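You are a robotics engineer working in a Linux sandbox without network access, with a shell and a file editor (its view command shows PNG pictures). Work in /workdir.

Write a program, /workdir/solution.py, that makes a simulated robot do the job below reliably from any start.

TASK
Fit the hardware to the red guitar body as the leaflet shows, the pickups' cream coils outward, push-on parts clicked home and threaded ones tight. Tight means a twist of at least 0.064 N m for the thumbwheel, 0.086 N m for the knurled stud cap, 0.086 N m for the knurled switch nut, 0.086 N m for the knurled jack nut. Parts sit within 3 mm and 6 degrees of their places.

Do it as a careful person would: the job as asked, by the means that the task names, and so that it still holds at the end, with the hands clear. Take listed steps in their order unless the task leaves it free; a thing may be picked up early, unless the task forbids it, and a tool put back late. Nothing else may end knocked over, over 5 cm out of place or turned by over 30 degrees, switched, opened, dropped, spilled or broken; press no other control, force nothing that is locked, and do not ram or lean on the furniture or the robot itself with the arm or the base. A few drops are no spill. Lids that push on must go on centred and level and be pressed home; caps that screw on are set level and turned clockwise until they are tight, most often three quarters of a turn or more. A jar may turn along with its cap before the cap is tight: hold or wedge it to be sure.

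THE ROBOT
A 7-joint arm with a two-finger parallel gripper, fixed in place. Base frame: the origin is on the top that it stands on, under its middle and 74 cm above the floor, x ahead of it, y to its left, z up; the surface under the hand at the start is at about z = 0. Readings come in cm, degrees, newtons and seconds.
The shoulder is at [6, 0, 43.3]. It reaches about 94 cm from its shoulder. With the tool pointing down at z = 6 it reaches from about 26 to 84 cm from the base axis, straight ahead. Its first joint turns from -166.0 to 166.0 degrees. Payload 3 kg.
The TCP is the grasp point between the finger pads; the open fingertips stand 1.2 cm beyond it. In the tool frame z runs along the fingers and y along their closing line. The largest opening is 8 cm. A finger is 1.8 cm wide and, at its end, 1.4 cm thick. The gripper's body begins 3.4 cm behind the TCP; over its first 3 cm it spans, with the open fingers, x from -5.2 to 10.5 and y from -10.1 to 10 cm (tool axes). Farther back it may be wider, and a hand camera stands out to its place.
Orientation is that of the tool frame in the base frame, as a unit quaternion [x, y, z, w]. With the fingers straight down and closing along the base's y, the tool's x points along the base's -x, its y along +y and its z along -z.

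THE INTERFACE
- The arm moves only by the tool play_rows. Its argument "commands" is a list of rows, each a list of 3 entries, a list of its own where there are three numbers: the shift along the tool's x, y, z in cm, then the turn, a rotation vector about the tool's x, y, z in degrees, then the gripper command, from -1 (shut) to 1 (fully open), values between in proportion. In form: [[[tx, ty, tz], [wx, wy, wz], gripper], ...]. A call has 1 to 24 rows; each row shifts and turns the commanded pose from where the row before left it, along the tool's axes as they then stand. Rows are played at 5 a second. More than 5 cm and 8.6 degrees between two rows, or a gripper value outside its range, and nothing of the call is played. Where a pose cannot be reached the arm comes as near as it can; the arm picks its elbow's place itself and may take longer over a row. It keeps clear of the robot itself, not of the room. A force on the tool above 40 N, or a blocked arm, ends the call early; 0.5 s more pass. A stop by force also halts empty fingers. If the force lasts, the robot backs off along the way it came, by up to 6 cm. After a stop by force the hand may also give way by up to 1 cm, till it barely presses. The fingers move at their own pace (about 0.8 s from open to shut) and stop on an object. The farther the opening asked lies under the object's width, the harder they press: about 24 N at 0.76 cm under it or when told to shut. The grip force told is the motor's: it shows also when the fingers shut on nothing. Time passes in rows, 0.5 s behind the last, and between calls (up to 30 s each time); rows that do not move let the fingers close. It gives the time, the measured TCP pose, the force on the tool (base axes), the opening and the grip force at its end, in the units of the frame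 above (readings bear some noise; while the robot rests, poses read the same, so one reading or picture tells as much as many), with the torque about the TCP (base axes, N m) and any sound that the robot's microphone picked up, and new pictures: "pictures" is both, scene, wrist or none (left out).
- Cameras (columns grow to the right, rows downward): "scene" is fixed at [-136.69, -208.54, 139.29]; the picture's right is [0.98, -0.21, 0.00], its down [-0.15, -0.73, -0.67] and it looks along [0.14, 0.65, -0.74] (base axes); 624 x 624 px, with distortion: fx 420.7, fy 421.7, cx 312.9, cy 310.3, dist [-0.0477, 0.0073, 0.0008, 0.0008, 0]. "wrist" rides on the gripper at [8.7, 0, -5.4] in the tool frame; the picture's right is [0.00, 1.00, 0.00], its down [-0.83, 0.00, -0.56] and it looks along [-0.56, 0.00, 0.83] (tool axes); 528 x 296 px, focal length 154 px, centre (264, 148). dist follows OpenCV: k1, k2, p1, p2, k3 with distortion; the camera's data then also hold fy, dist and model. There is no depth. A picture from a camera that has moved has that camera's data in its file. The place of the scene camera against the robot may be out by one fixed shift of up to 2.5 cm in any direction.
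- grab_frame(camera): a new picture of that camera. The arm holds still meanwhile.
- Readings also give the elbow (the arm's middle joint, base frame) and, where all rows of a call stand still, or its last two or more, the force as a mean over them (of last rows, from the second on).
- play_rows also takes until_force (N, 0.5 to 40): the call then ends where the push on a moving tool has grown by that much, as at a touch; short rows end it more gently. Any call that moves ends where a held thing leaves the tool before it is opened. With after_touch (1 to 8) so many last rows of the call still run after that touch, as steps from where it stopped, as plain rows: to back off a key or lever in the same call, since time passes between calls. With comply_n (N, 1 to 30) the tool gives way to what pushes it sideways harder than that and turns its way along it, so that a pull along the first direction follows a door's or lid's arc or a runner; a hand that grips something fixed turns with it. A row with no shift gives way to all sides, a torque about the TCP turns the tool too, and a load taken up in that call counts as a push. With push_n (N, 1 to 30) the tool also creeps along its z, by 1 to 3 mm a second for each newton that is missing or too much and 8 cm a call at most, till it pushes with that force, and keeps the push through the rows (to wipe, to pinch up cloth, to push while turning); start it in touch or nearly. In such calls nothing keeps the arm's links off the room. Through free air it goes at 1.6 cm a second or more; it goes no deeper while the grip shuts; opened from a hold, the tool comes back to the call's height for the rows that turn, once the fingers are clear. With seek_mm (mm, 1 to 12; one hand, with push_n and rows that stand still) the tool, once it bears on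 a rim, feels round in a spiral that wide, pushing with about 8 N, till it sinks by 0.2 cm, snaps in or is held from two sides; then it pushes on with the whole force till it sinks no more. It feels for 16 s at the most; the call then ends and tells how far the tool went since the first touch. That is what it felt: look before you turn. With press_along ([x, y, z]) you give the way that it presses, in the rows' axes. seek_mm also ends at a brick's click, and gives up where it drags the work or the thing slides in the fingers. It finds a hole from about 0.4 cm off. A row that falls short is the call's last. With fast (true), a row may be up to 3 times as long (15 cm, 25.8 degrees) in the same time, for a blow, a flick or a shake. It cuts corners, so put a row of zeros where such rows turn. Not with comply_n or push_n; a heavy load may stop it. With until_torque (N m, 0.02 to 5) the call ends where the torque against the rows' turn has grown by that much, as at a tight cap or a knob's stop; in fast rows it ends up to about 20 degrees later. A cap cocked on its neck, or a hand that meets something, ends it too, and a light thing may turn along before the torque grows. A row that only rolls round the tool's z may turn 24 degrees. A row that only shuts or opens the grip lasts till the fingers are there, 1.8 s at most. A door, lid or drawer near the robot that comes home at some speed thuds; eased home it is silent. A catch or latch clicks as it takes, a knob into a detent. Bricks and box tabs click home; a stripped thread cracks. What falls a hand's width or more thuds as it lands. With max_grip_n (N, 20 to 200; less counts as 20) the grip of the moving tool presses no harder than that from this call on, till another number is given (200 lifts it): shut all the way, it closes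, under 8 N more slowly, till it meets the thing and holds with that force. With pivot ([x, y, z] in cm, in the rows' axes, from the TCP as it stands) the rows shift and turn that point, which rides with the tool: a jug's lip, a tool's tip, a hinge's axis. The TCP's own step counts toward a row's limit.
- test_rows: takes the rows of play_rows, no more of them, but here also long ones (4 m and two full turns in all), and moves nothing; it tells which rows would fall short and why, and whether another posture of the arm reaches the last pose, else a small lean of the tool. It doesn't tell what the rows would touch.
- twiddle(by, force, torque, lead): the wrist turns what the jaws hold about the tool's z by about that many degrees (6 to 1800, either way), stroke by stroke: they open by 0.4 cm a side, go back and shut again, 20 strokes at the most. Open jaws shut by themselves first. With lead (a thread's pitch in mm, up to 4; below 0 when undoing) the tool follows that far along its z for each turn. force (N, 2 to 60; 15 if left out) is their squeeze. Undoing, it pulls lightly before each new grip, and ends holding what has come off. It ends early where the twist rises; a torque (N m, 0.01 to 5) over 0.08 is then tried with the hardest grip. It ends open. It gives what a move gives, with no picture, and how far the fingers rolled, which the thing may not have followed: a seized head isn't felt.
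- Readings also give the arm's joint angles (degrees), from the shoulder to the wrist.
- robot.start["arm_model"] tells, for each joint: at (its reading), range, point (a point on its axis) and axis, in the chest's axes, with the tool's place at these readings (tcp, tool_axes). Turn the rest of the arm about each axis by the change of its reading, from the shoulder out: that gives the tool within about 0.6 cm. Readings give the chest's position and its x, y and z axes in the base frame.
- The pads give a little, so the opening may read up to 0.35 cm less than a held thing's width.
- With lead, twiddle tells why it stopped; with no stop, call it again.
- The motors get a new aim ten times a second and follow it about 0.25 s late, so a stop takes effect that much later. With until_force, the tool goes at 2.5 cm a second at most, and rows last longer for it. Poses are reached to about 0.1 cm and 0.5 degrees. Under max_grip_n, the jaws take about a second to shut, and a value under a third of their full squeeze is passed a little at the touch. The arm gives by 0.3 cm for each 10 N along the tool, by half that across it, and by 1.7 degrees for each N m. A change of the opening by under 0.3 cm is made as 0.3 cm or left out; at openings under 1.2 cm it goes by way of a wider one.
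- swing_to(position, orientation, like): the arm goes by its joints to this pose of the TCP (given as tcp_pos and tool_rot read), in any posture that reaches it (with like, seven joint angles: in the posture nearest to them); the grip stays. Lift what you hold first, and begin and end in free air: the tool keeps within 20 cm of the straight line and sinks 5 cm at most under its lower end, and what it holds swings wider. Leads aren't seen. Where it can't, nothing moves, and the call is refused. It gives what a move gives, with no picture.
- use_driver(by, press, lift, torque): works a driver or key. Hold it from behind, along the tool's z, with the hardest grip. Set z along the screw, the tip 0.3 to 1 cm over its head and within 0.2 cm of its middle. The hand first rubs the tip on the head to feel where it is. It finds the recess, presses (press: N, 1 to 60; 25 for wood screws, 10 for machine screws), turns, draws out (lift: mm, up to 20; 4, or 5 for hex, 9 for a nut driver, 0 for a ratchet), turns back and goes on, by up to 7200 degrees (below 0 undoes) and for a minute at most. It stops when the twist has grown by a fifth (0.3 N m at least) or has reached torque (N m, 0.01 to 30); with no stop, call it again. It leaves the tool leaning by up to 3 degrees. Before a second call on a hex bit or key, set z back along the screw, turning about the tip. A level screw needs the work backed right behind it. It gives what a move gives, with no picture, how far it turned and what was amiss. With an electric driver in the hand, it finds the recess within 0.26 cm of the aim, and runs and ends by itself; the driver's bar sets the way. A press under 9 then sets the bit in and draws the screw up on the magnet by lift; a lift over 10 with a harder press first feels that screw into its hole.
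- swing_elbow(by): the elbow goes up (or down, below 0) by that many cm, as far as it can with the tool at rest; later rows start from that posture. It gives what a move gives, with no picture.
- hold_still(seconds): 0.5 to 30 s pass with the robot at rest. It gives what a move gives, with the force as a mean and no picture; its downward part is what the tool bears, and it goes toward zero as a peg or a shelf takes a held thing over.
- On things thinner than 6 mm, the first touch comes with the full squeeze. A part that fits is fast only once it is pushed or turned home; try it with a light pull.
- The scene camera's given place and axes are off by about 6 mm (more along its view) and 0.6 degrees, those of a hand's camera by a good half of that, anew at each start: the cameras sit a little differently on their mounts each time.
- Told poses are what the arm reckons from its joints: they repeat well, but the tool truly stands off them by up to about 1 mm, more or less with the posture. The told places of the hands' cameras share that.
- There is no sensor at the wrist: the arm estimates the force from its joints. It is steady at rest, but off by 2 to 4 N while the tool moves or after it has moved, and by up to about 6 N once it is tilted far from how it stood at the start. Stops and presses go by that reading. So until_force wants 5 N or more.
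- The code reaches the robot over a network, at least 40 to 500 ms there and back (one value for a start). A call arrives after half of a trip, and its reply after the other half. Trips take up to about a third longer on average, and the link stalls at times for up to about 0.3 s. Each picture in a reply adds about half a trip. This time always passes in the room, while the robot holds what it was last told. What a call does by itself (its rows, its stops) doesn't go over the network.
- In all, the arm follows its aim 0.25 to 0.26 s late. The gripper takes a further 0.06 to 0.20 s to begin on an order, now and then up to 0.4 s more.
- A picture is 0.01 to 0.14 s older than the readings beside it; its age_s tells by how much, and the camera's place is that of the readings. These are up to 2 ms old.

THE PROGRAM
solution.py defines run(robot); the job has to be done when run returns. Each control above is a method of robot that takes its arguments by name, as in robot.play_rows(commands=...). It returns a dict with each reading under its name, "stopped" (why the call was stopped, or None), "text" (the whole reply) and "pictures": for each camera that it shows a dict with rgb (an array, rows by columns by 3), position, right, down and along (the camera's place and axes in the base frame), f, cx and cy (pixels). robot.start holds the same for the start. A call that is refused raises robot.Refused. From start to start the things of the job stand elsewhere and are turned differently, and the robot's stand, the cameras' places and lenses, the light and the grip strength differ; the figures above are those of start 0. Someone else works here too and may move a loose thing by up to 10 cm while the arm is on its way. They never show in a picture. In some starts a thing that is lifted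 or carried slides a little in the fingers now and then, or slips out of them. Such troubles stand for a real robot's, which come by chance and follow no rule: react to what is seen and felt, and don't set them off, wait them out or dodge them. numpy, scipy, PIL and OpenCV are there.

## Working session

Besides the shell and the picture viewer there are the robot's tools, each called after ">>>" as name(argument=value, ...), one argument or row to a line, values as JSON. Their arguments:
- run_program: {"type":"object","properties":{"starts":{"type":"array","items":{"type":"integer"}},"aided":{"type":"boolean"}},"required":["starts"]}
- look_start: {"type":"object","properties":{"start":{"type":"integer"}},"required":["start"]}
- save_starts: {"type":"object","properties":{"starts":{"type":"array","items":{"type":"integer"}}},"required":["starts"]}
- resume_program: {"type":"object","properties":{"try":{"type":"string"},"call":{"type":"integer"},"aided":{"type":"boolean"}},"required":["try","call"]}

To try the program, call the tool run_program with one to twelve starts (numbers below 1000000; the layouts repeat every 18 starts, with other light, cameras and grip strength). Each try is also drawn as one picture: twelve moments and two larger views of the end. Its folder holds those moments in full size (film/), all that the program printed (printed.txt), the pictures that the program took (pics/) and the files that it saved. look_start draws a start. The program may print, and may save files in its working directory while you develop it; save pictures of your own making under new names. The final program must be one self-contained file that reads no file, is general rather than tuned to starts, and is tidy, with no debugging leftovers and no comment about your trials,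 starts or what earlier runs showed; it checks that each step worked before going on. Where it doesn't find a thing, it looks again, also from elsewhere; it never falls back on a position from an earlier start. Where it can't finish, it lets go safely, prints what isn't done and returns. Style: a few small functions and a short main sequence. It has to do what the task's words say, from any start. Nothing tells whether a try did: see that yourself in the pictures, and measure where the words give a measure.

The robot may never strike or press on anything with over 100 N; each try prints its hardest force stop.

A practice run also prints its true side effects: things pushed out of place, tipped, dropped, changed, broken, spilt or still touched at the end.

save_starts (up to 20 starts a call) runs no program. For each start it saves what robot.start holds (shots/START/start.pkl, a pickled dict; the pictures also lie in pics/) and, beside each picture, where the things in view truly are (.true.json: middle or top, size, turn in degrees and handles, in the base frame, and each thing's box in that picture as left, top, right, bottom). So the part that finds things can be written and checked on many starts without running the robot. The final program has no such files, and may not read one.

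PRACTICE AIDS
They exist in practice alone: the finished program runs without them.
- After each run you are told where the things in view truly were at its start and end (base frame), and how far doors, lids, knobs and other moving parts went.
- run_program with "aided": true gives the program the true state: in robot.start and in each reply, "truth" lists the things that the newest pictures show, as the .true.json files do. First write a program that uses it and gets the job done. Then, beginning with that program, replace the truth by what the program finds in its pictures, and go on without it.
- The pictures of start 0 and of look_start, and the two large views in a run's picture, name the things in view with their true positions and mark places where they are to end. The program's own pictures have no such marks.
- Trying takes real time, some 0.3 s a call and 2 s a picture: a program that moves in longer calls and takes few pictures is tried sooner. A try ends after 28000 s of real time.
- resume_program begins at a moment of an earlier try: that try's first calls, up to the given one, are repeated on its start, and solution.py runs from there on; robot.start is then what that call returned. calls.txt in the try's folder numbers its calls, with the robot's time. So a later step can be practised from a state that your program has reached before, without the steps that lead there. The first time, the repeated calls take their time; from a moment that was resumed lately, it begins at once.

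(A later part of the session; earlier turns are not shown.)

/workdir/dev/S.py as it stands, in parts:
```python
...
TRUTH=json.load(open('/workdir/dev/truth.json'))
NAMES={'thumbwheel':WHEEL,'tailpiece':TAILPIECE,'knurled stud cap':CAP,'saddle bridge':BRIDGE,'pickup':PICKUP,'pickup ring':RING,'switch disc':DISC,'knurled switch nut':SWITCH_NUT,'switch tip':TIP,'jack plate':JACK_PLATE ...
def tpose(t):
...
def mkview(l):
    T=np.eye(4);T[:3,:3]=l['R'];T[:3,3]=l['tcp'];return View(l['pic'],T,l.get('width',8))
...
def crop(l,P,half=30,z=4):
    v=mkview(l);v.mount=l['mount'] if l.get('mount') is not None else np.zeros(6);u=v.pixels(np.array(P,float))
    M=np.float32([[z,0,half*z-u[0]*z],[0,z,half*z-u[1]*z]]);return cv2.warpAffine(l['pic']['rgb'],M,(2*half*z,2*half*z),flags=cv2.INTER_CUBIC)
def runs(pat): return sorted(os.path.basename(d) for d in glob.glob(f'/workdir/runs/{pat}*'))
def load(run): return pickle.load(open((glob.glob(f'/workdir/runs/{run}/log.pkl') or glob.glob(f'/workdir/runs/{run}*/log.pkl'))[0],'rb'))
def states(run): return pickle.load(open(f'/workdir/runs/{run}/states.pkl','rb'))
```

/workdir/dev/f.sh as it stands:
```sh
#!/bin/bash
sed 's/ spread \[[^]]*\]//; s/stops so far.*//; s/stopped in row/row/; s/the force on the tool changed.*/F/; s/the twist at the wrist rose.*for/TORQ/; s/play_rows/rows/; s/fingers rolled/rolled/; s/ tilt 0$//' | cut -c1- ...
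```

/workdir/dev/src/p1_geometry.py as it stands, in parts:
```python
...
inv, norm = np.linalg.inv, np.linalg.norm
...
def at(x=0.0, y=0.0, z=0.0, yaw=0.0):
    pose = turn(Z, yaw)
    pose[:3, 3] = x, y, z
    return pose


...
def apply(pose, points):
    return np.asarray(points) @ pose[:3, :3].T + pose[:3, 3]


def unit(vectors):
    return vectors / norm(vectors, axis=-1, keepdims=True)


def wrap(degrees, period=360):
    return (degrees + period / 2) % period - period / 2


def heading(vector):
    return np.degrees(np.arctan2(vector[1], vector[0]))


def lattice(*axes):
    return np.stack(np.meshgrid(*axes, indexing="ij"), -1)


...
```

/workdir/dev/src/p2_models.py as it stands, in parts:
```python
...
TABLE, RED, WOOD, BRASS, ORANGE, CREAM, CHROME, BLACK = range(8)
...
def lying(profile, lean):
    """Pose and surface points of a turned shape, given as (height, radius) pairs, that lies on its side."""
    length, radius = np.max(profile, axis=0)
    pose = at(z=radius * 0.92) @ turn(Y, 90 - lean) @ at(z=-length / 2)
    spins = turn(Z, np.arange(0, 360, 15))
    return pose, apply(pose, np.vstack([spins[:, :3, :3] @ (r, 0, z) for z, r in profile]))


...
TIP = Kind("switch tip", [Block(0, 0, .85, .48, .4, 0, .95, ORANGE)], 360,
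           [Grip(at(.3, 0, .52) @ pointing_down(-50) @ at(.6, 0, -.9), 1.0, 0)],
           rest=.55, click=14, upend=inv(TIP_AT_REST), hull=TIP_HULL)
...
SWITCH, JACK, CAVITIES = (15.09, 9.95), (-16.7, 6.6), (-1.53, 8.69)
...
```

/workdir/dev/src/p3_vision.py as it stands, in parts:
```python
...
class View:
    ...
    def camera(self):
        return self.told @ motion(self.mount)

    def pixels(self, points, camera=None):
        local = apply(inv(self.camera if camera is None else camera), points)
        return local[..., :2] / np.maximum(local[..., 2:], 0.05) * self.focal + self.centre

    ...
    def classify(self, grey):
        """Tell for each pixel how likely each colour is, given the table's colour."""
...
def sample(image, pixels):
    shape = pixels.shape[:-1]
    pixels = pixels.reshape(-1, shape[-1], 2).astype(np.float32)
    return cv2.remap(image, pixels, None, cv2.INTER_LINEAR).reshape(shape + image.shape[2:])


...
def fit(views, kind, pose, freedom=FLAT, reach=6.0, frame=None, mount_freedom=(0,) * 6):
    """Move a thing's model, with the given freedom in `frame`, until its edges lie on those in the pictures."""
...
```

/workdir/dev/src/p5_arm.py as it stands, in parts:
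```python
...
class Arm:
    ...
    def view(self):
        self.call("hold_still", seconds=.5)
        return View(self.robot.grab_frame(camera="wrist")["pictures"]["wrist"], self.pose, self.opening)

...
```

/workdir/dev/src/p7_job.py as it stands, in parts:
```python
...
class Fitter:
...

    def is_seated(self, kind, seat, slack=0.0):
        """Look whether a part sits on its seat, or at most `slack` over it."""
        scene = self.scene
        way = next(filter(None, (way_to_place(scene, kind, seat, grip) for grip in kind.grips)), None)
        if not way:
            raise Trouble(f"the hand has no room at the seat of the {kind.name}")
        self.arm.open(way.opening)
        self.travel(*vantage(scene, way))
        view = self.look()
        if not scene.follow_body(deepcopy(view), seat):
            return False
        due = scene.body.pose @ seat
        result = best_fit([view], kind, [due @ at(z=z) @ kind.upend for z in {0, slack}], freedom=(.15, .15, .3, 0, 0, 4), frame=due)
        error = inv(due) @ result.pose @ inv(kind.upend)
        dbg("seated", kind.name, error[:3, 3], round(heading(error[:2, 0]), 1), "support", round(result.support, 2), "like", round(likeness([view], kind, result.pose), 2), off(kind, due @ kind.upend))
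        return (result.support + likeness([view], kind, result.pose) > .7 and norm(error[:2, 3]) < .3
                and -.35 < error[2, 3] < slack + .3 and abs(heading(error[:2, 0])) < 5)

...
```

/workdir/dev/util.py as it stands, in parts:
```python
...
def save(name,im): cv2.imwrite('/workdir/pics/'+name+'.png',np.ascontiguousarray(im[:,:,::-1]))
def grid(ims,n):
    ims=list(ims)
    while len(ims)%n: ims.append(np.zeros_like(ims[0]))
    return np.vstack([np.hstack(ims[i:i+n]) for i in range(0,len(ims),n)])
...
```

View /workdir/pics/a.png

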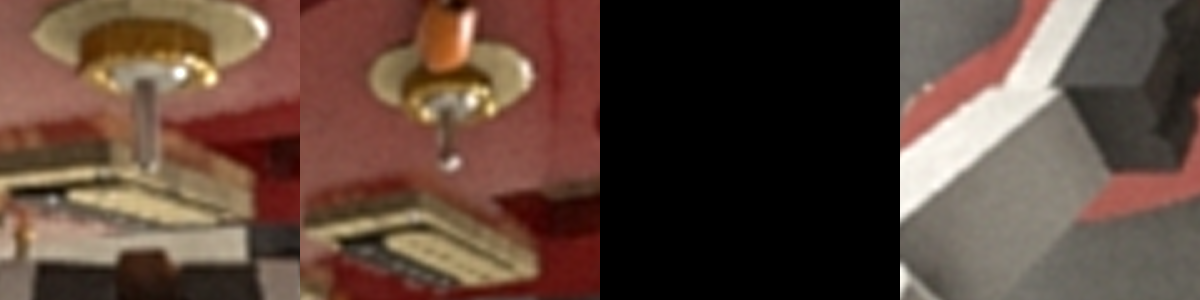

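```bash
cd /workdir/dev; python - <<'E'
from S import *
ims=[];ims2=[]
for r in runs('035_'):
    L=load(r)
    for i,l in enumerate(L):
        if l['step']==12 and l['by'][-1]=='aim':
            v=mkview(l);v.mount=l['mount']
            t=([t for t in l['truth'] if t['name']=='switch tip']or[dict(centre=apply(v.tool,(-.35,0,1.15)),tilt=-1,yaw=0)])[0]
            P=np.array(t['centre'])
            im=crop(l,P+(0,0,-.3),25,5).copy()
            cv2.putText(im,f"{r[9:]} t{t['tilt']} w{l['width']}",(2,15),0,.5,(255,255,0),1)
            ims.append(im)
            print(r,i,t['tilt'],'centre in tool',apply(inv(v.tool),P).round(2),'w',l['width'])
            l=L[i-1];t=[t for t in l['truth'] if t['name']=='switch tip']
            if t: im=crop(l,t[0]['centre'],25,5).copy();cv2.putText(im,f"{r[9:]}",(2,15),0,.5,(255,255,0),1);ims2.append(im)
save('a',grid(ims,6));save('b',grid(ims2,6))
E
for d in ../runs/035_start*; do grep "again switch tip" $d/dbg.txt | sed "s|^|${d#*035_} |"; done;  n=$(grep -n "==== step 12" ../runs/035_start4/dbg.txt | head -1 | cut -d: -f1); sed -n "$((n)),$((n+22))p" ../runs/035_start4/dbg.txt | grep -v "^  \." | ./f.sh 190; grep "found switch tip" ../runs/035_start4/dbg.txt
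```

```text
035_start1 135 4 centre in tool [-0.39 -0.02  1.14] w 0.82
035_start10 93 2 centre in tool [-0.28  0.    1.19] w 0.81
035_start11 111 -1 centre in tool [-0.35 -0.    1.15] w 0.82
035_start12 214 9 centre in tool [-0.35  0.16  1.17] w 0.85
035_start13 172 3 centre in tool [-0.35 -0.02  1.15] w 0.83
035_start15 134 2 centre in tool [-0.38  0.02  1.07] w 0.84
035_start17 90 -1 centre in tool [-0.35 -0.    1.15] w 0.83
035_start2 94 1 centre in tool [-0.33  0.04  1.27] w 0.81
035_start4 92 169 centre in tool [-0.31  0.02  1.06] w 0.78
035_start5 117 -1 centre in tool [-0.35 -0.    1.15] w 0.82
035_start8 112 4 centre in tool [-0.16  0.09  1.36] w 0.79
start1 again switch tip 1.47 moved [-0.13 -0.04] | off [-0.03  0.06] foot 0.20 yaw 159.0 tilt 85
start10 again switch tip 1.62 moved [ 0.1  -0.04] | off [0.1  0.06] foot 0.20 yaw 22.0 tilt 85
start11 again switch tip 1.34 moved [0.04 0.26] | off [0.04 0.06] foot 0.20 yaw -158.7 tilt 85
start11 again switch tip 1.48 moved [0.1 0.5] | off [-0.04  0.06] foot 0.30 yaw 8.4 tilt 85
start12 again switch tip 1.53 moved [ 0.03 -0.03] | off [ 0.13 -0.03] foot 0.20 yaw 158.4 tilt 85
start12 again switch tip 1.41 moved [0.08 0.09] | off [0.08 0.04] foot 0.20 yaw 162.6 tilt 85
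start13 again switch tip 1.34 moved [-0.05 -0.17] | off [0.03 0.07] foot 0.30 yaw 178.0 tilt 85
start13 again switch tip 1.47 moved [-0.01  0.13] | off [0.01 0.03] foot 0.30 yaw -1.4 tilt 85
start15 again switch tip 1.45 moved [-0.   0.1] | off [-0. -0.] foot 0.20 yaw 22.8 tilt 85
start15 again switch tip 1.54 moved [-0. -0.] | off [ 0.07 -0.04] foot 0.20 yaw 24.2 tilt 85
start17 again switch tip 1.52 moved [ 0.11 -0.05] | off [0.01 0.05] foot 0.20 yaw 21.4 tilt 85
start2 again switch tip 1.37 moved [-0.1   0.04] | off [0.   0.04] foot 0.20 yaw -19.8 tilt 85
start2 again switch tip 1.39 moved [0.01 0.12] | off [0.03 0.08] foot 0.20 yaw 170.9 tilt 85
start2 again switch tip 1.33 moved [0.42 0.22] | off [0.04 0.01] foot 0.20 yaw 179.6 tilt 85
start4 again switch tip 1.26 moved [-0.11 -0.08] | off [0.07 0.02] foot 0.20 yaw -165.2 tilt 85
start5 again switch tip 1.67 moved [-0.17  0.13] | off [0.02 0.13] foot 0.20 yaw 157.9 tilt 85
start8 again switch tip 1.34 moved [-0.08  0.08] | off [0.04 0.08] foot 0.20 yaw 23.3 tilt 85
start8 again switch tip 1.29 moved [ 0.   -0.13] | off [ 0.1  -0.18] foot 0.20 yaw 15.9 tilt 85
==== step 12 switch tip call 738 real 2100
body [0.03 0.03] -0.05 [-0.01 -0.04  0.02] support 0.49
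seated switch tip [-0.1   0.01  0.98] -0.1 support 0.34 like 0.01 
EMPTY False
  cand switch tip [ 13.21 -38.68   0.  ] moved [-0.07 -0.08] support 0.41 like 0.49 | off [0.11 0.02] foot 0.20 yaw -152.0 tilt 85
  cand switch tip [ 13.17 -38.68   0.  ] moved [-0.11 -0.08] support 0.48 like 0.49 | off [0.07 0.02] foot 0.20 yaw -165.2 tilt 85
again switch tip 1.26 moved [-0.11 -0.08] | off [0.07 0.02] foot 0.20 yaw -165.2 tilt 85
plan switch tip 5.8 True [ 13.41 -38.12   1.56] [-0.3  -0.7  -0.64] 2.1
hover like 0.65 support 0.41 [0.02 0.05]
found switch tip [ 13.28 -38.6    0.  ] 0.28  
```

View /workdir/pics/a.png

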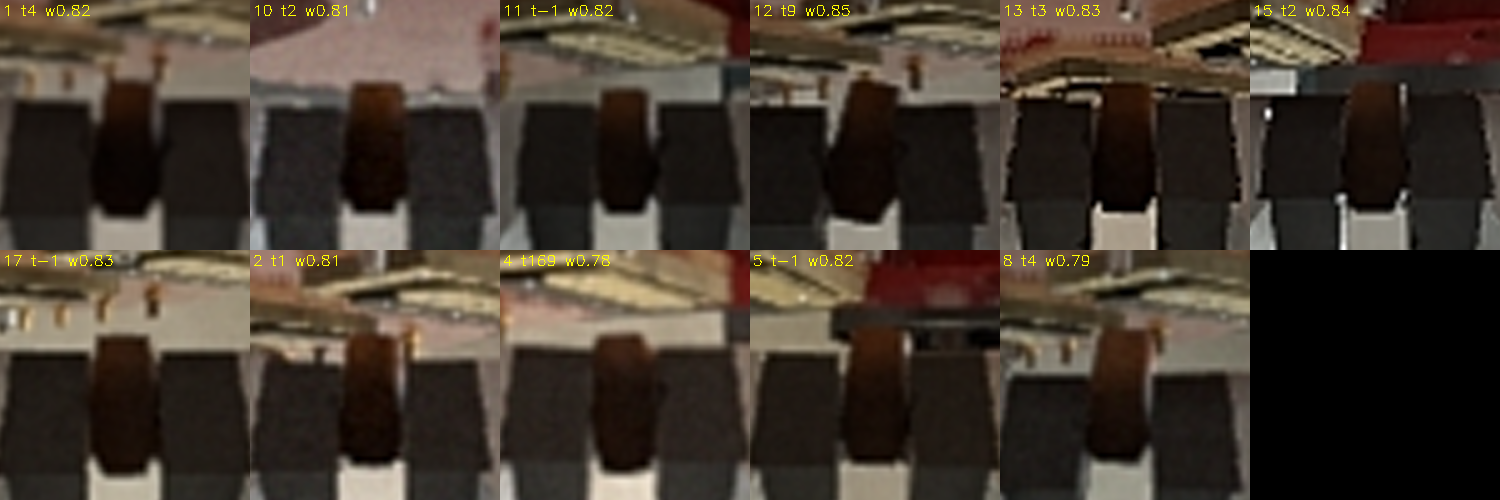

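View /workdir/pics/b.png

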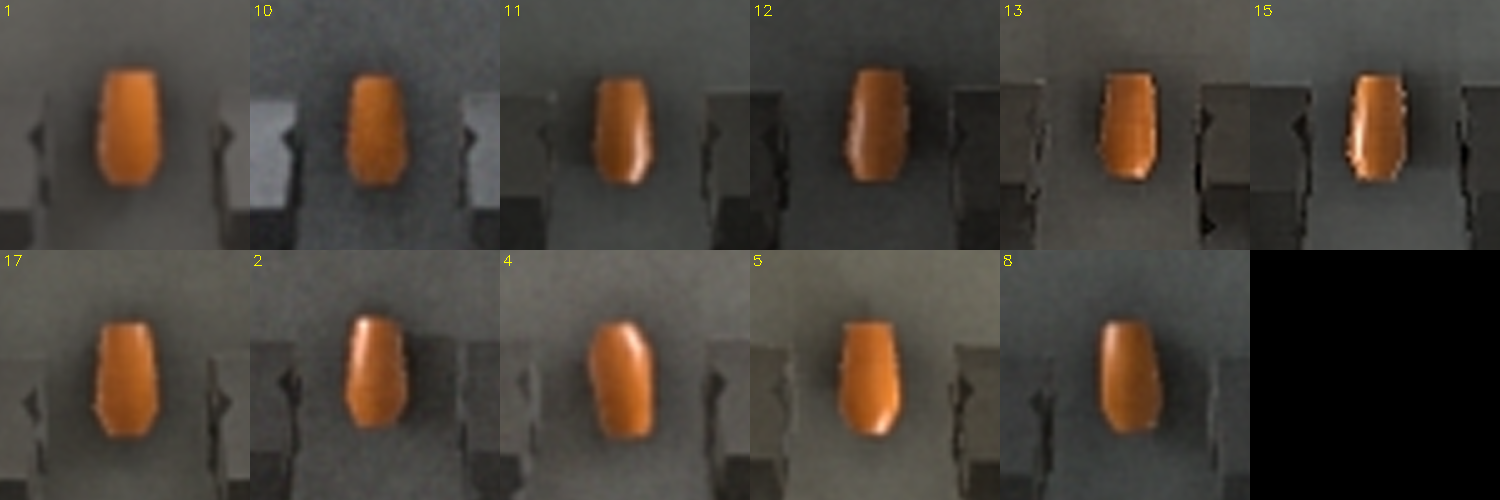

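```bash
cd /workdir/dev; cat > t12.py <<'E'
from S import *
for r in runs('035_'):
    L=load(r); grey=np.array(list(states(r).values())[0]['grey'],'f4')
    for i,l in enumerate(L):
        if l['step']==12 and l['by'][-1]=='approach':
            t=[t for t in l['truth'] if t['name']=='switch tip']
            if not t: continue
            t=t[0];v=mkview(l);v.mount=l['mount'];v.classify(grey)
            p=at(*t['centre'][:2],max(0,round(t['centre'][2]-.5,1)),0)
            res=[fit([v],TIP,p@at(yaw=y)) for y in range(0,360,30)]
            res.sort(key=lambda x:-x.support)
            b=res[0];o=[x for x in res if abs(wrap(heading(x.pose[:2,0])-heading(b.pose[:2,0])))>90][0]
            print(r[9:],i,'dist',norm(v.camera[:3,3]-p[:3,3]).round(0),'best',round(b.support,2),'rel yaw',round(wrap(heading(b.pose[:2,0])-heading(v.tool[:2,0])+180)),'flip',round(o.support,2),'others',[round(wrap(heading(x.pose[:2,0])-heading(b.pose[:2,0]))) for x in res[1:4]])
E
python t12.py
```

```text
1 133 dist 16.0 best 0.54 rel yaw 2 flip 0.51 others [-5, -179, 173]
1 134 dist 14.0 best 0.51 rel yaw -174 flip 0.44 others [-8, 178, 171]
10 91 dist 16.0 best 0.57 rel yaw -6 flip 0.45 others [3, 6, -177]
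10 92 dist 15.0 best 0.57 rel yaw 3 flip 0.53 others [-178, -175, 172]
11 107 dist 16.0 best 0.69 rel yaw 155 flip 0.56 others [-2, -6, -178]
11 108 dist 14.0 best 0.6 rel yaw 148 flip 0.46 others [3, -3, -176]
11 109 dist 17.0 best 0.66 rel yaw -150 flip 0.45 others [5, -7, -172]
11 110 dist 15.0 best 0.65 rel yaw -1 flip 0.51 others [3, 176, 165]
12 210 dist 15.0 best 0.65 rel yaw 171 flip 0.46 others [-2, 3, -179]
12 211 dist 13.0 best 0.48 rel yaw 1 flip 0.47 others [175, 172, -173]
12 212 dist 16.0 best 0.48 rel yaw -5 flip 0.46 others [-171, 5, 179]
12 213 dist 14.0 best 0.62 rel yaw -2 flip 0.5 others [178, -90, -15]
13 168 dist 16.0 best 0.72 rel yaw -161 flip 0.52 others [-2, 2, -6]
13 169 dist 13.0 best 0.54 rel yaw 179 flip 0.43 others [2, 5, -173]
13 170 dist 17.0 best 0.56 rel yaw 179 flip 0.49 others [5, -6, 176]
13 171 dist 15.0 best 0.67 rel yaw -1 flip 0.52 others [4, -5, 178]
15 130 dist 16.0 best 0.65 rel yaw -180 flip 0.52 others [2, -5, 173]
15 131 dist 13.0 best 0.59 rel yaw 180 flip 0.4 others [2, -3, -174]
15 132 dist 17.0 best 0.6 rel yaw 1 flip 0.45 others [-5, 3, 174]
15 133 dist 15.0 best 0.55 rel yaw -4 flip 0.54 others [-178, -165, -13]
17 88 dist 16.0 best 0.59 rel yaw 12 flip 0.47 others [-5, 173, 178]
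17 89 dist 14.0 best 0.58 rel yaw 5 flip 0.47 others [166, -180, -12]
2 88 dist 16.0 best 0.58 rel yaw 163 flip 0.54 others [-3, 4, 172]
2 89 dist 13.0 best 0.52 rel yaw -178 flip 0.44 others [2, -3, 169]
2 90 dist 16.0 best 0.61 rel yaw 180 flip 0.43 others [-4, -173, 180]
2 91 dist 13.0 best 0.51 rel yaw -5 flip 0.41 others [6, 174, 16]
2 92 dist 16.0 best 0.46 rel yaw 6 flip 0.4 others [-62, -7, 177]
2 93 dist 15.0 best 0.51 rel yaw -4 flip 0.48 others [-177, 88, -14]
4 90 dist 16.0 best 0.61 rel yaw -148 flip 0.43 others [-4, 178, -29]
4 91 dist 14.0 best 0.51 rel yaw -175 flip 0.38 others [5, -163, -175]
5 115 dist 16.0 best 0.67 rel yaw 9 flip 0.54 others [-2, 6, -175]
5 116 dist 14.0 best 0.58 rel yaw 1 flip 0.48 others [-177, -169, 7]
8 108 dist 15.0 best 0.49 rel yaw -18 flip 0.47 others [-4, -168, 176]
8 109 dist 13.0 best 0.52 rel yaw 2 flip 0.46 others [2, -4, 179]
8 110 dist 16.0 best 0.43 rel yaw 177 flip 0.39 others [173, 9, 164]
8 111 dist 15.0 best 0.53 rel yaw -174 flip 0.52 others [-179, 93, 11]
```

```bash
cd /workdir/dev; cat > t12.py <<'E'
from S import *
from scipy.optimize import least_squares
from scipy.special import expit
def shape_fit(view, hull, pose, mode):
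    middle = view.pixels(apply(pose, hull).mean(0)).round()
    xy = lattice(*[np.arange(-14, 15)] * 2).reshape(-1, 2)
    xy = xy[sample(view.free, (xy + middle)[None])[0] > .5]
    rgb = sample(view.rgb, (xy + middle)[None])[0]
    seen = {0:rgb[:,:1], 1:np.minimum(rgb[:,:1], np.percentile(rgb[:,0],92)), 2: rgb, 3: np.log(rgb[:,:1]+8)*100,4:(np.log(rgb[:,:1]+8)*1.5-.5*np.log(rgb[:,2:]+8))*100}[mode]
    ramps = np.c_[np.ones(len(xy)), xy / 10]
    def misfit(s):
        p = view.pixels(apply(pose @ at(s[0], s[1], 0, s[2] * 50), hull)) - middle
        rim = p[cv2.convexHull(np.float32(p), returnPoints=False).ravel()]
        outward = unit(np.roll(rim, -1, 0) - rim + 1e-9)[:, ::-1] * (1, -1)
        d=((xy[:, None] - rim) * outward).sum(-1).max(1)
        cover = expit((s[3] - d) / .35)[:, None]
        basis = np.c_[ramps * cover, ramps * (1 - cover)]
        w=np.exp(-(d/3)**2)[:,None]*0+1
        return (w*(seen - basis @ np.linalg.lstsq(basis*w, seen*w, rcond=None)[0])).ravel()
    r = least_squares(misfit, np.zeros(4), loss='soft_l1', f_scale=8, diff_step=None, max_nfev=25)
    return r.cost, pose @ at(r.x[0], r.x[1], 0, r.x[2] * 50), r.x[3]
data=[]
for r in runs('035_'):
    L=load(r); grey=np.array(list(states(r).values())[0]['grey'],'f4')
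    for i,l in enumerate(L):
        if l['step']==12 and l['by'][-1]=='approach':
            t=[t for t in l['truth'] if t['name']=='switch tip']
            if not t: continue
            t=t[0];v=mkview(l);v.mount=l['mount'];v.classify(grey)
            p=at(*t['centre'][:2],max(0,round(t['centre'][2]-.5,1)),0)
            b=max([fit([v],TIP,p@at(yaw=y)) for y in range(0,360,45)],key=lambda x:x.support)
            data.append((r[9:],i,v,b.pose,t))
if __name__=='__main__':
  for r,i,v,p,t in data:
    s=''
    for mode in (0,1,3,4):
        a,b=[shape_fit(v,TIP.hull,p@at(yaw=y),mode) for y in (0,180)]
        w=min(a,b,key=lambda x:x[0])
        s+=f" | {b[0]/a[0]:.2f} yaw {wrap(heading(w[1][:2,0])):.0f} b{w[2]:.1f}"
    print(r,i,t['yaw'],s)
E
time python t12.py
```

```text
1 133 156.0  | 0.97 yaw -137 b-0.1 | 0.93 yaw -136 b0.1 | 0.93 yaw -137 b0.1 | 0.97 yaw -134 b0.1
1 134 156.0  | 0.73 yaw 44 b0.4 | 0.70 yaw 44 b0.4 | 0.79 yaw 44 b0.6 | 0.81 yaw 44 b0.5
10 91 -115.0  | 1.01 yaw -2 b-0.1 | 0.97 yaw 175 b-0.1 | 0.98 yaw 176 b-0.1 | 1.01 yaw -3 b-0.0
10 92 -115.0  | 1.19 yaw -1 b-0.0 | 1.20 yaw -1 b0.1 | 1.11 yaw -1 b0.2 | 1.16 yaw -1 b0.2
11 107 108.0  | 1.24 yaw -139 b0.1 | 1.24 yaw -138 b0.2 | 1.16 yaw -139 b0.2 | 1.26 yaw -139 b0.3
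11 108 108.0  | 1.12 yaw -141 b0.2 | 1.11 yaw -141 b0.2 | 1.07 yaw -141 b0.3 | 1.23 yaw -142 b0.2
11 109 22.0  | 1.33 yaw 122 b0.1 | 1.31 yaw 122 b0.2 | 1.29 yaw 122 b0.2 | 1.29 yaw 122 b0.3
11 110 22.0  | 1.14 yaw 123 b0.3 | 1.24 yaw 122 b0.4 | 1.12 yaw 122 b0.4 | 1.22 yaw 122 b0.4
12 210 -120.0  | 1.03 yaw 129 b-0.0 | 1.08 yaw 129 b0.1 | 1.04 yaw 129 b0.1 | 1.20 yaw 129 b0.1
12 211 -120.0  | 1.25 yaw 126 b0.5 | 1.20 yaw 127 b0.4 | 1.11 yaw 127 b0.4 | 1.34 yaw 128 b0.2
12 212 17.0  | 1.01 yaw 80 b0.1 | 1.00 yaw -94 b0.1 | 1.02 yaw 82 b0.1 | 0.94 yaw -94 b0.2
12 213 17.0  | 1.21 yaw -95 b0.3 | 1.28 yaw -95 b0.3 | 1.15 yaw -94 b0.4 | 1.19 yaw -95 b0.4
13 168 -159.0  | 1.24 yaw -76 b-0.5 | 1.31 yaw -76 b-0.4 | 1.31 yaw -75 b-0.3 | 1.82 yaw -74 b-0.1
13 169 -159.0  | 1.25 yaw -69 b-0.2 | 1.27 yaw -70 b-0.0 | 1.28 yaw -70 b0.0 | 1.60 yaw -71 b0.0
13 170 62.0  | 1.17 yaw 149 b-0.2 | 1.15 yaw 149 b-0.2 | 1.14 yaw 149 b-0.1 | 1.25 yaw 148 b-0.0
13 171 62.0  | 1.15 yaw 150 b0.1 | 1.12 yaw 150 b0.1 | 1.06 yaw 150 b0.2 | 1.18 yaw 149 b0.2
15 130 -113.0  | 0.97 yaw 180 b-0.2 | 0.91 yaw 169 b-0.6 | 0.95 yaw 179 b-0.2 | 1.09 yaw -1 b-0.1
15 131 -113.0  | 0.95 yaw 175 b-0.6 | 0.84 yaw 169 b-0.7 | 0.90 yaw 174 b-0.5 | 1.00 yaw 178 b-0.4
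15 132 157.0  | 1.00 yaw -91 b0.0 | 0.99 yaw 90 b-0.0 | 0.99 yaw 88 b0.0 | 1.11 yaw -90 b0.1
15 133 157.0  | 1.12 yaw -91 b0.3 | 1.16 yaw -91 b0.3 | 1.10 yaw -91 b0.4 | 1.17 yaw -91 b0.4
17 88 -56.0  | 1.06 yaw 54 b0.1 | 1.00 yaw 56 b0.1 | 1.00 yaw 55 b0.1 | 1.06 yaw 57 b0.2
17 89 -56.0  | 1.29 yaw 56 b0.3 | 1.37 yaw 56 b0.4 | 1.19 yaw 56 b0.4 | 1.30 yaw 56 b0.4
2 88 -39.0  | 1.21 yaw -151 b0.1 | 1.23 yaw -151 b0.2 | 1.15 yaw -151 b0.3 | 1.27 yaw -151 b0.3
2 89 -39.0  | 1.14 yaw -151 b0.3 | 1.18 yaw -151 b0.3 | 1.11 yaw -151 b0.4 | 1.23 yaw -151 b0.3
2 90 -139.0  | 1.24 yaw 119 b0.1 | 1.29 yaw 120 b0.1 | 1.23 yaw 120 b0.2 | 1.24 yaw 120 b0.2
2 91 -139.0  | 1.07 yaw 117 b0.1 | 1.00 yaw -51 b-0.2 | 1.07 yaw 117 b0.2 | 1.00 yaw -55 b0.2
2 92 32.0  | 1.00 yaw 119 b-0.1 | 0.96 yaw 122 b-0.0 | 0.97 yaw 121 b0.0 | 1.02 yaw -59 b0.2
2 93 32.0  | 0.91 yaw -60 b0.4 | 0.87 yaw -60 b0.4 | 0.96 yaw -60 b0.5 | 0.85 yaw -60 b0.5
4 90 142.0  | 1.35 yaw -107 b0.1 | 1.31 yaw -106 b0.2 | 1.33 yaw -106 b0.2 | 1.28 yaw -106 b0.2
4 91 142.0  | 1.52 yaw -106 b0.5 | 1.61 yaw -106 b0.5 | 1.65 yaw -106 b0.6 | 1.43 yaw -106 b0.5
5 115 -104.0  | 1.14 yaw 146 b0.2 | 1.10 yaw 146 b0.2 | 1.09 yaw 146 b0.2 | 1.14 yaw 145 b0.2
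5 116 -104.0  | 1.40 yaw 146 b0.3 | 1.37 yaw 146 b0.3 | 1.29 yaw 146 b0.4 | 1.35 yaw 145 b0.3
8 108 -116.0  | 1.13 yaw -5 b0.1 | 1.20 yaw -5 b0.2 | 1.13 yaw -4 b0.2 | 1.21 yaw -5 b0.2
8 109 -116.0  | 1.17 yaw -3 b0.3 | 1.23 yaw -3 b0.3 | 1.25 yaw -3 b0.4 | 1.35 yaw -4 b0.3
8 110 154.0  | 1.02 yaw 85 b-0.1 | 1.05 yaw 85 b0.1 | 1.05 yaw 84 b0.1 | 0.98 yaw -96 b0.2
8 111 154.0  | 0.90 yaw -94 b0.4 | 0.87 yaw -94 b0.4 | 0.98 yaw -94 b0.5 | 0.85 yaw -94 b0.5
real	0m19.361s
user	0m18.849s
sys	0m0.492s
```

```bash
cd /workdir/dev; cat > t13.py <<'E'
from t12 import *
ims=[]
for r,i,v,p,t in data:
    if (r,i) in (('1',133),('1',134),('10',91),('10',92),('12',212),('12',213),('15',130),('15',131),('15',132),('15',133),('2',91),('2',92),('2',93),('13',171),('17',88),('17',89),('8',110),('8',111)):
        z=10;half=13;u=v.pixels(apply(p,TIP.hull).mean(0))
        M=np.float32([[z,0,half*z-u[0]*z],[0,z,half*z-u[1]*z]]);im=cv2.warpAffine(v.rgb.astype('u1'),M,(2*half*z,2*half*z),flags=cv2.INTER_CUBIC)
        h=cv2.convexHull(((v.pixels(apply(p,TIP.hull))-u+half)*z).round().astype('i4'));cv2.polylines(im,[h],True,(0,255,0),1)
        cv2.putText(im,f"{r}/{i}",(2,15),0,.5,(255,255,0),1);ims.append(im)
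save('a',grid(ims,6))
E
python t13.py
```

```text
(no output)
```

View /workdir/pics/a.png

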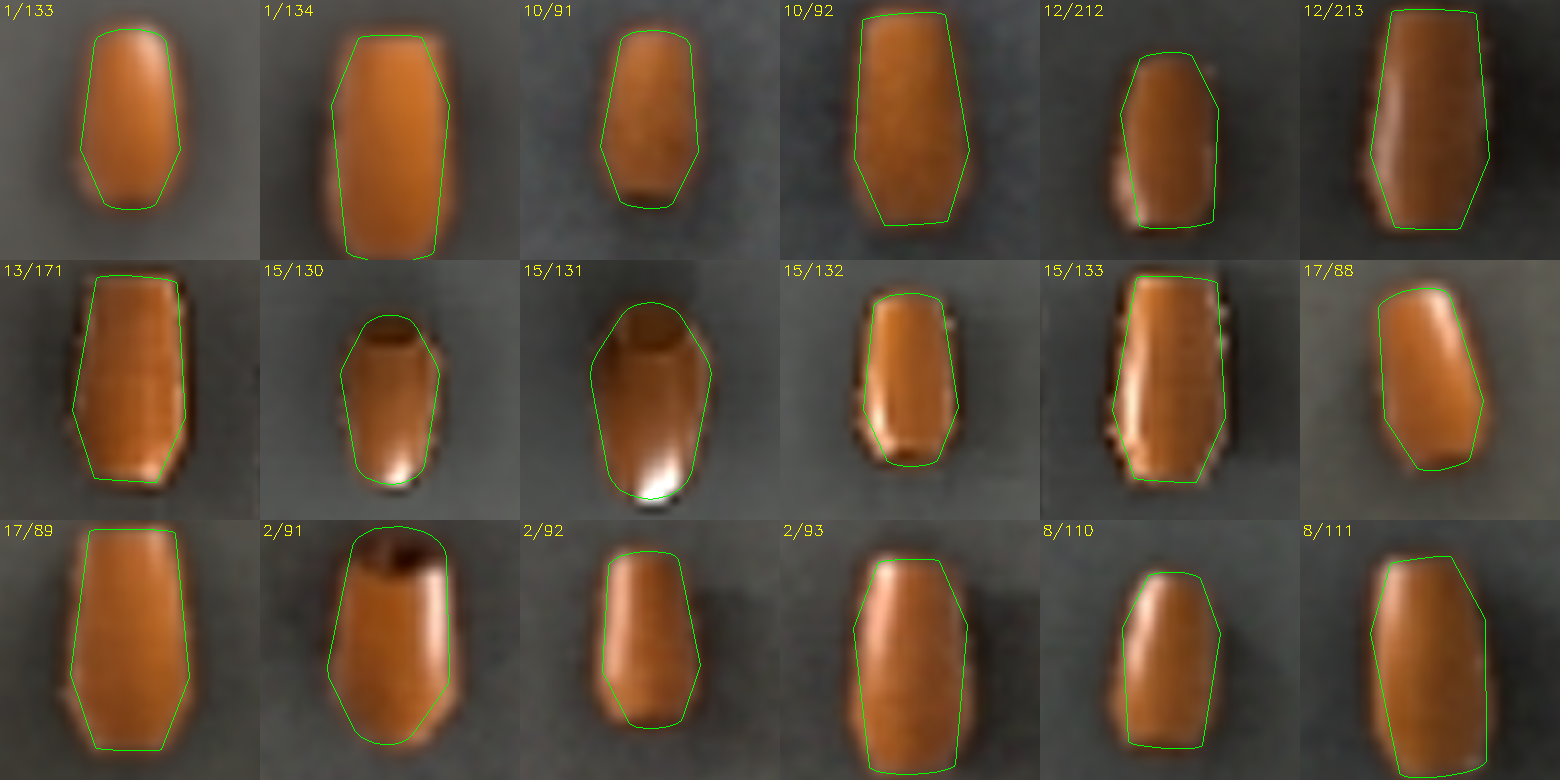

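```bash
cd /workdir/dev; cat > t13.py <<'E'
from t12 import *
from scipy.optimize import minimize
good={'1':(133,134),'10':(91,92),'11':(110,),'12':(212,213),'13':(171,),'15':(132,133),'17':(88,89),'2':(92,93),'5':(115,116),'8':(110,111)}
D=[]
for r,i,v,p,t in data:
    if i in good.get(r,()):
        if abs(wrap(heading(p[:2,0])-heading(v.tool[:2,0])+180))>90: p=p@at(yaw=180)
        D.append([v,shape_fit(v,TIP.hull,p,4)[1]])
def res(view,hull,pose):
    middle = view.pixels(apply(pose, hull).mean(0)*0+pose0[:3,3]+(0,0,.46)).round()
    xy = lattice(*[np.arange(-14, 15)] * 2).reshape(-1, 2)
    xy = xy[sample(view.free, (xy + middle)[None])[0] > .5]
    rgb = sample(view.rgb, (xy + middle)[None])[0]
    seen=(np.log(rgb[:,:1]+8)*1.5-.5*np.log(rgb[:,2:]+8))*100
    ramps = np.c_[np.ones(len(xy)), xy / 10]
    p = view.pixels(apply(pose, hull)) - middle
    rim = p[cv2.convexHull(np.float32(p), returnPoints=False).ravel()]
    outward = unit(np.roll(rim, -1, 0) - rim + 1e-9)[:, ::-1] * (1, -1)
    d=((xy[:, None] - rim) * outward).sum(-1).max(1)
    cover = expit((B-d) / .4)[:, None]
    basis = np.c_[ramps * cover, ramps * (1 - cover)]
    return (seen - basis @ np.linalg.lstsq(basis, seen, rcond=None)[0]).ravel()
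B=0.2
x=np.array([.37,1.15,.5,1.7,.27,5])
def H(x): return lying([(0,x[0]),(x[1],x[2]),(x[3],x[4])],5)[1]
for it in range(5):
    def f(x):
        global pose0
        out=[]
        for v,p in D: pose0=p; out.append(res(v,H(x),p))
        return np.concatenate(out)
    r=least_squares(f,x,loss='soft_l1',f_scale=8,diff_step=1e-3,max_nfev=10);x=r.x;print(x.round(3),r.cost)
    for d in D: d[1]=shape_fit(d[0],H(x),d[1],4)[1]
for r,i,v,p,t in data:
    s=''
    for mode in (0,3,4):
        a,b=[shape_fit(v,H(x),p@at(yaw=y),mode) for y in (0,180)]
        w=min(a,b,key=lambda x:x[0])
        s+=f" | {max(b[0]/a[0],a[0]/b[0]):.2f} yaw {wrap(heading(w[1][:2,0])):.0f} b{w[2]:.1f}"
    print(r,i,s)
E
time python t13.py
```

```text
[0.38 1.27 0.51 1.69 0.29 5.  ] 453806.13932983007
[0.38 1.27 0.51 1.68 0.3  5.  ] 451220.8720275109
[0.37 1.28 0.51 1.68 0.3  5.  ] 451703.93056569656
[0.37 1.28 0.51 1.68 0.3  5.  ] 451791.9890370628
[0.37 1.28 0.51 1.68 0.3  5.  ] 451830.46372403356
1 133  | 1.05 yaw 43 b-0.1 | 1.01 yaw -136 b-0.0 | 1.05 yaw 45 b0.1
1 134  | 1.49 yaw 43 b0.3 | 1.30 yaw 44 b0.5 | 1.25 yaw 44 b0.5
10 91  | 1.03 yaw 175 b-0.4 | 1.08 yaw 175 b-0.2 | 1.01 yaw -3 b-0.1
10 92  | 1.46 yaw -1 b-0.0 | 1.28 yaw -1 b0.2 | 1.34 yaw -1 b0.1
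11 107  | 1.33 yaw -139 b0.0 | 1.19 yaw -139 b0.1 | 1.30 yaw -140 b0.2
11 108  | 1.17 yaw -140 b0.1 | 1.06 yaw -140 b0.2 | 1.25 yaw -142 b0.1
11 109  | 1.39 yaw 121 b0.0 | 1.33 yaw 121 b0.2 | 1.33 yaw 121 b0.2
11 110  | 1.18 yaw 121 b0.3 | 1.16 yaw 121 b0.4 | 1.23 yaw 122 b0.3
12 210  | 1.08 yaw 129 b-0.1 | 1.07 yaw 129 b-0.0 | 1.28 yaw 129 b-0.0
12 211  | 1.29 yaw 126 b0.2 | 1.16 yaw 127 b0.2 | 1.43 yaw 128 b0.1
12 212  | 1.05 yaw -94 b-0.0 | 1.02 yaw -94 b0.1 | 1.20 yaw -94 b0.1
12 213  | 1.26 yaw -93 b0.3 | 1.14 yaw -93 b0.3 | 1.18 yaw -94 b0.3
13 168  | 1.29 yaw -75 b-0.5 | 1.36 yaw -75 b-0.4 | 1.93 yaw -73 b-0.1
13 169  | 1.21 yaw -69 b-0.4 | 1.29 yaw -70 b-0.2 | 1.63 yaw -71 b-0.1
13 170  | 1.21 yaw 148 b-0.2 | 1.20 yaw 148 b-0.2 | 1.32 yaw 148 b-0.1
13 171  | 1.18 yaw 148 b0.2 | 1.08 yaw 148 b0.2 | 1.21 yaw 149 b0.1
15 130  | 1.00 yaw 0 b-0.1 | 1.04 yaw 176 b-0.7 | 1.18 yaw -1 b-0.2
15 131  | 1.08 yaw 171 b-0.9 | 1.14 yaw 172 b-0.7 | 1.04 yaw 178 b-0.6
15 132  | 1.01 yaw -90 b-0.1 | 1.01 yaw 86 b-0.0 | 1.21 yaw -89 b0.0
15 133  | 1.14 yaw -90 b0.3 | 1.10 yaw -90 b0.3 | 1.22 yaw -91 b0.3
17 88  | 1.07 yaw 54 b-0.0 | 1.02 yaw 55 b0.1 | 1.16 yaw 56 b0.1
17 89  | 1.46 yaw 55 b0.3 | 1.35 yaw 55 b0.4 | 1.47 yaw 56 b0.4
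2 88  | 1.42 yaw -151 b0.1 | 1.30 yaw -151 b0.2 | 1.42 yaw -151 b0.2
2 89  | 1.10 yaw -151 b0.1 | 1.07 yaw -151 b0.2 | 1.25 yaw -151 b0.2
2 90  | 1.24 yaw 118 b-0.0 | 1.25 yaw 119 b0.1 | 1.26 yaw 119 b0.1
2 91  | 1.01 yaw -52 b-0.2 | 1.01 yaw 116 b0.1 | 1.02 yaw -55 b-0.0
2 92  | 1.00 yaw -58 b-0.3 | 1.02 yaw 117 b0.1 | 1.14 yaw -59 b0.1
2 93  | 1.09 yaw -57 b0.4 | 1.02 yaw 119 b0.4 | 1.20 yaw -59 b0.4
4 90  | 1.42 yaw -106 b0.1 | 1.38 yaw -105 b0.2 | 1.27 yaw -105 b0.2
4 91  | 1.52 yaw -105 b0.5 | 1.65 yaw -105 b0.5 | 1.48 yaw -106 b0.4
5 115  | 1.21 yaw 145 b0.2 | 1.14 yaw 145 b0.2 | 1.18 yaw 145 b0.1
5 116  | 1.57 yaw 145 b0.3 | 1.46 yaw 144 b0.4 | 1.50 yaw 145 b0.3
8 108  | 1.17 yaw -5 b-0.0 | 1.18 yaw -4 b0.1 | 1.29 yaw -5 b0.1
8 109  | 1.28 yaw -4 b0.1 | 1.39 yaw -4 b0.2 | 1.52 yaw -4 b0.1
8 110  | 1.00 yaw 82 b-0.1 | 1.02 yaw 83 b0.0 | 1.16 yaw -95 b0.1
8 111  | 1.10 yaw -93 b0.4 | 1.04 yaw 83 b0.5 | 1.18 yaw -94 b0.4
real	0m23.450s
user	0m23.013s
sys	0m0.402s
```

```bash
cd /workdir/dev; cat > t14.py <<'E'
from S import *
ims=[]
for r in runs('035_'):
    L=load(r); grey=np.array(list(states(r).values())[0]['grey'],'f4')
    c=[l for l in L if l['step']==12 and l['by'][-1]=='is_seated']
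    for l in c[-1:]:
        v=mkview(l);v.mount=l['mount'];v.classify(grey)
        pose=l['body']@at(*SWITCH,5.45)@TIP.upend
        P=apply(l['body'],(*SWITCH,6.3));z=6;half=20;u=v.pixels(P)
        M=np.float32([[z,0,half*z-u[0]*z],[0,z,half*z-u[1]*z]])
        im=cv2.warpAffine(v.rgb.astype('u1'),M,(2*half*z,2*half*z),flags=cv2.INTER_CUBIC)
        h=cv2.convexHull(((v.pixels(apply(pose,TIP.hull))-u+half)*z).round().astype('i4'));cv2.polylines(im,[h],True,(0,255,0),1)
        o=cv2.warpAffine(np.dstack([v.colours[k] for k in (ORANGE,BRASS,RED)]),M,(2*half*z,2*half*z));cv2.putText(im,r[9:],(2,15),0,.5,(255,255,0),1)
        ims.append(np.vstack([im,(o*255).astype('u1')]))
save('a',grid(ims,6))
E
python t14.py
```

```text
(no output)
```

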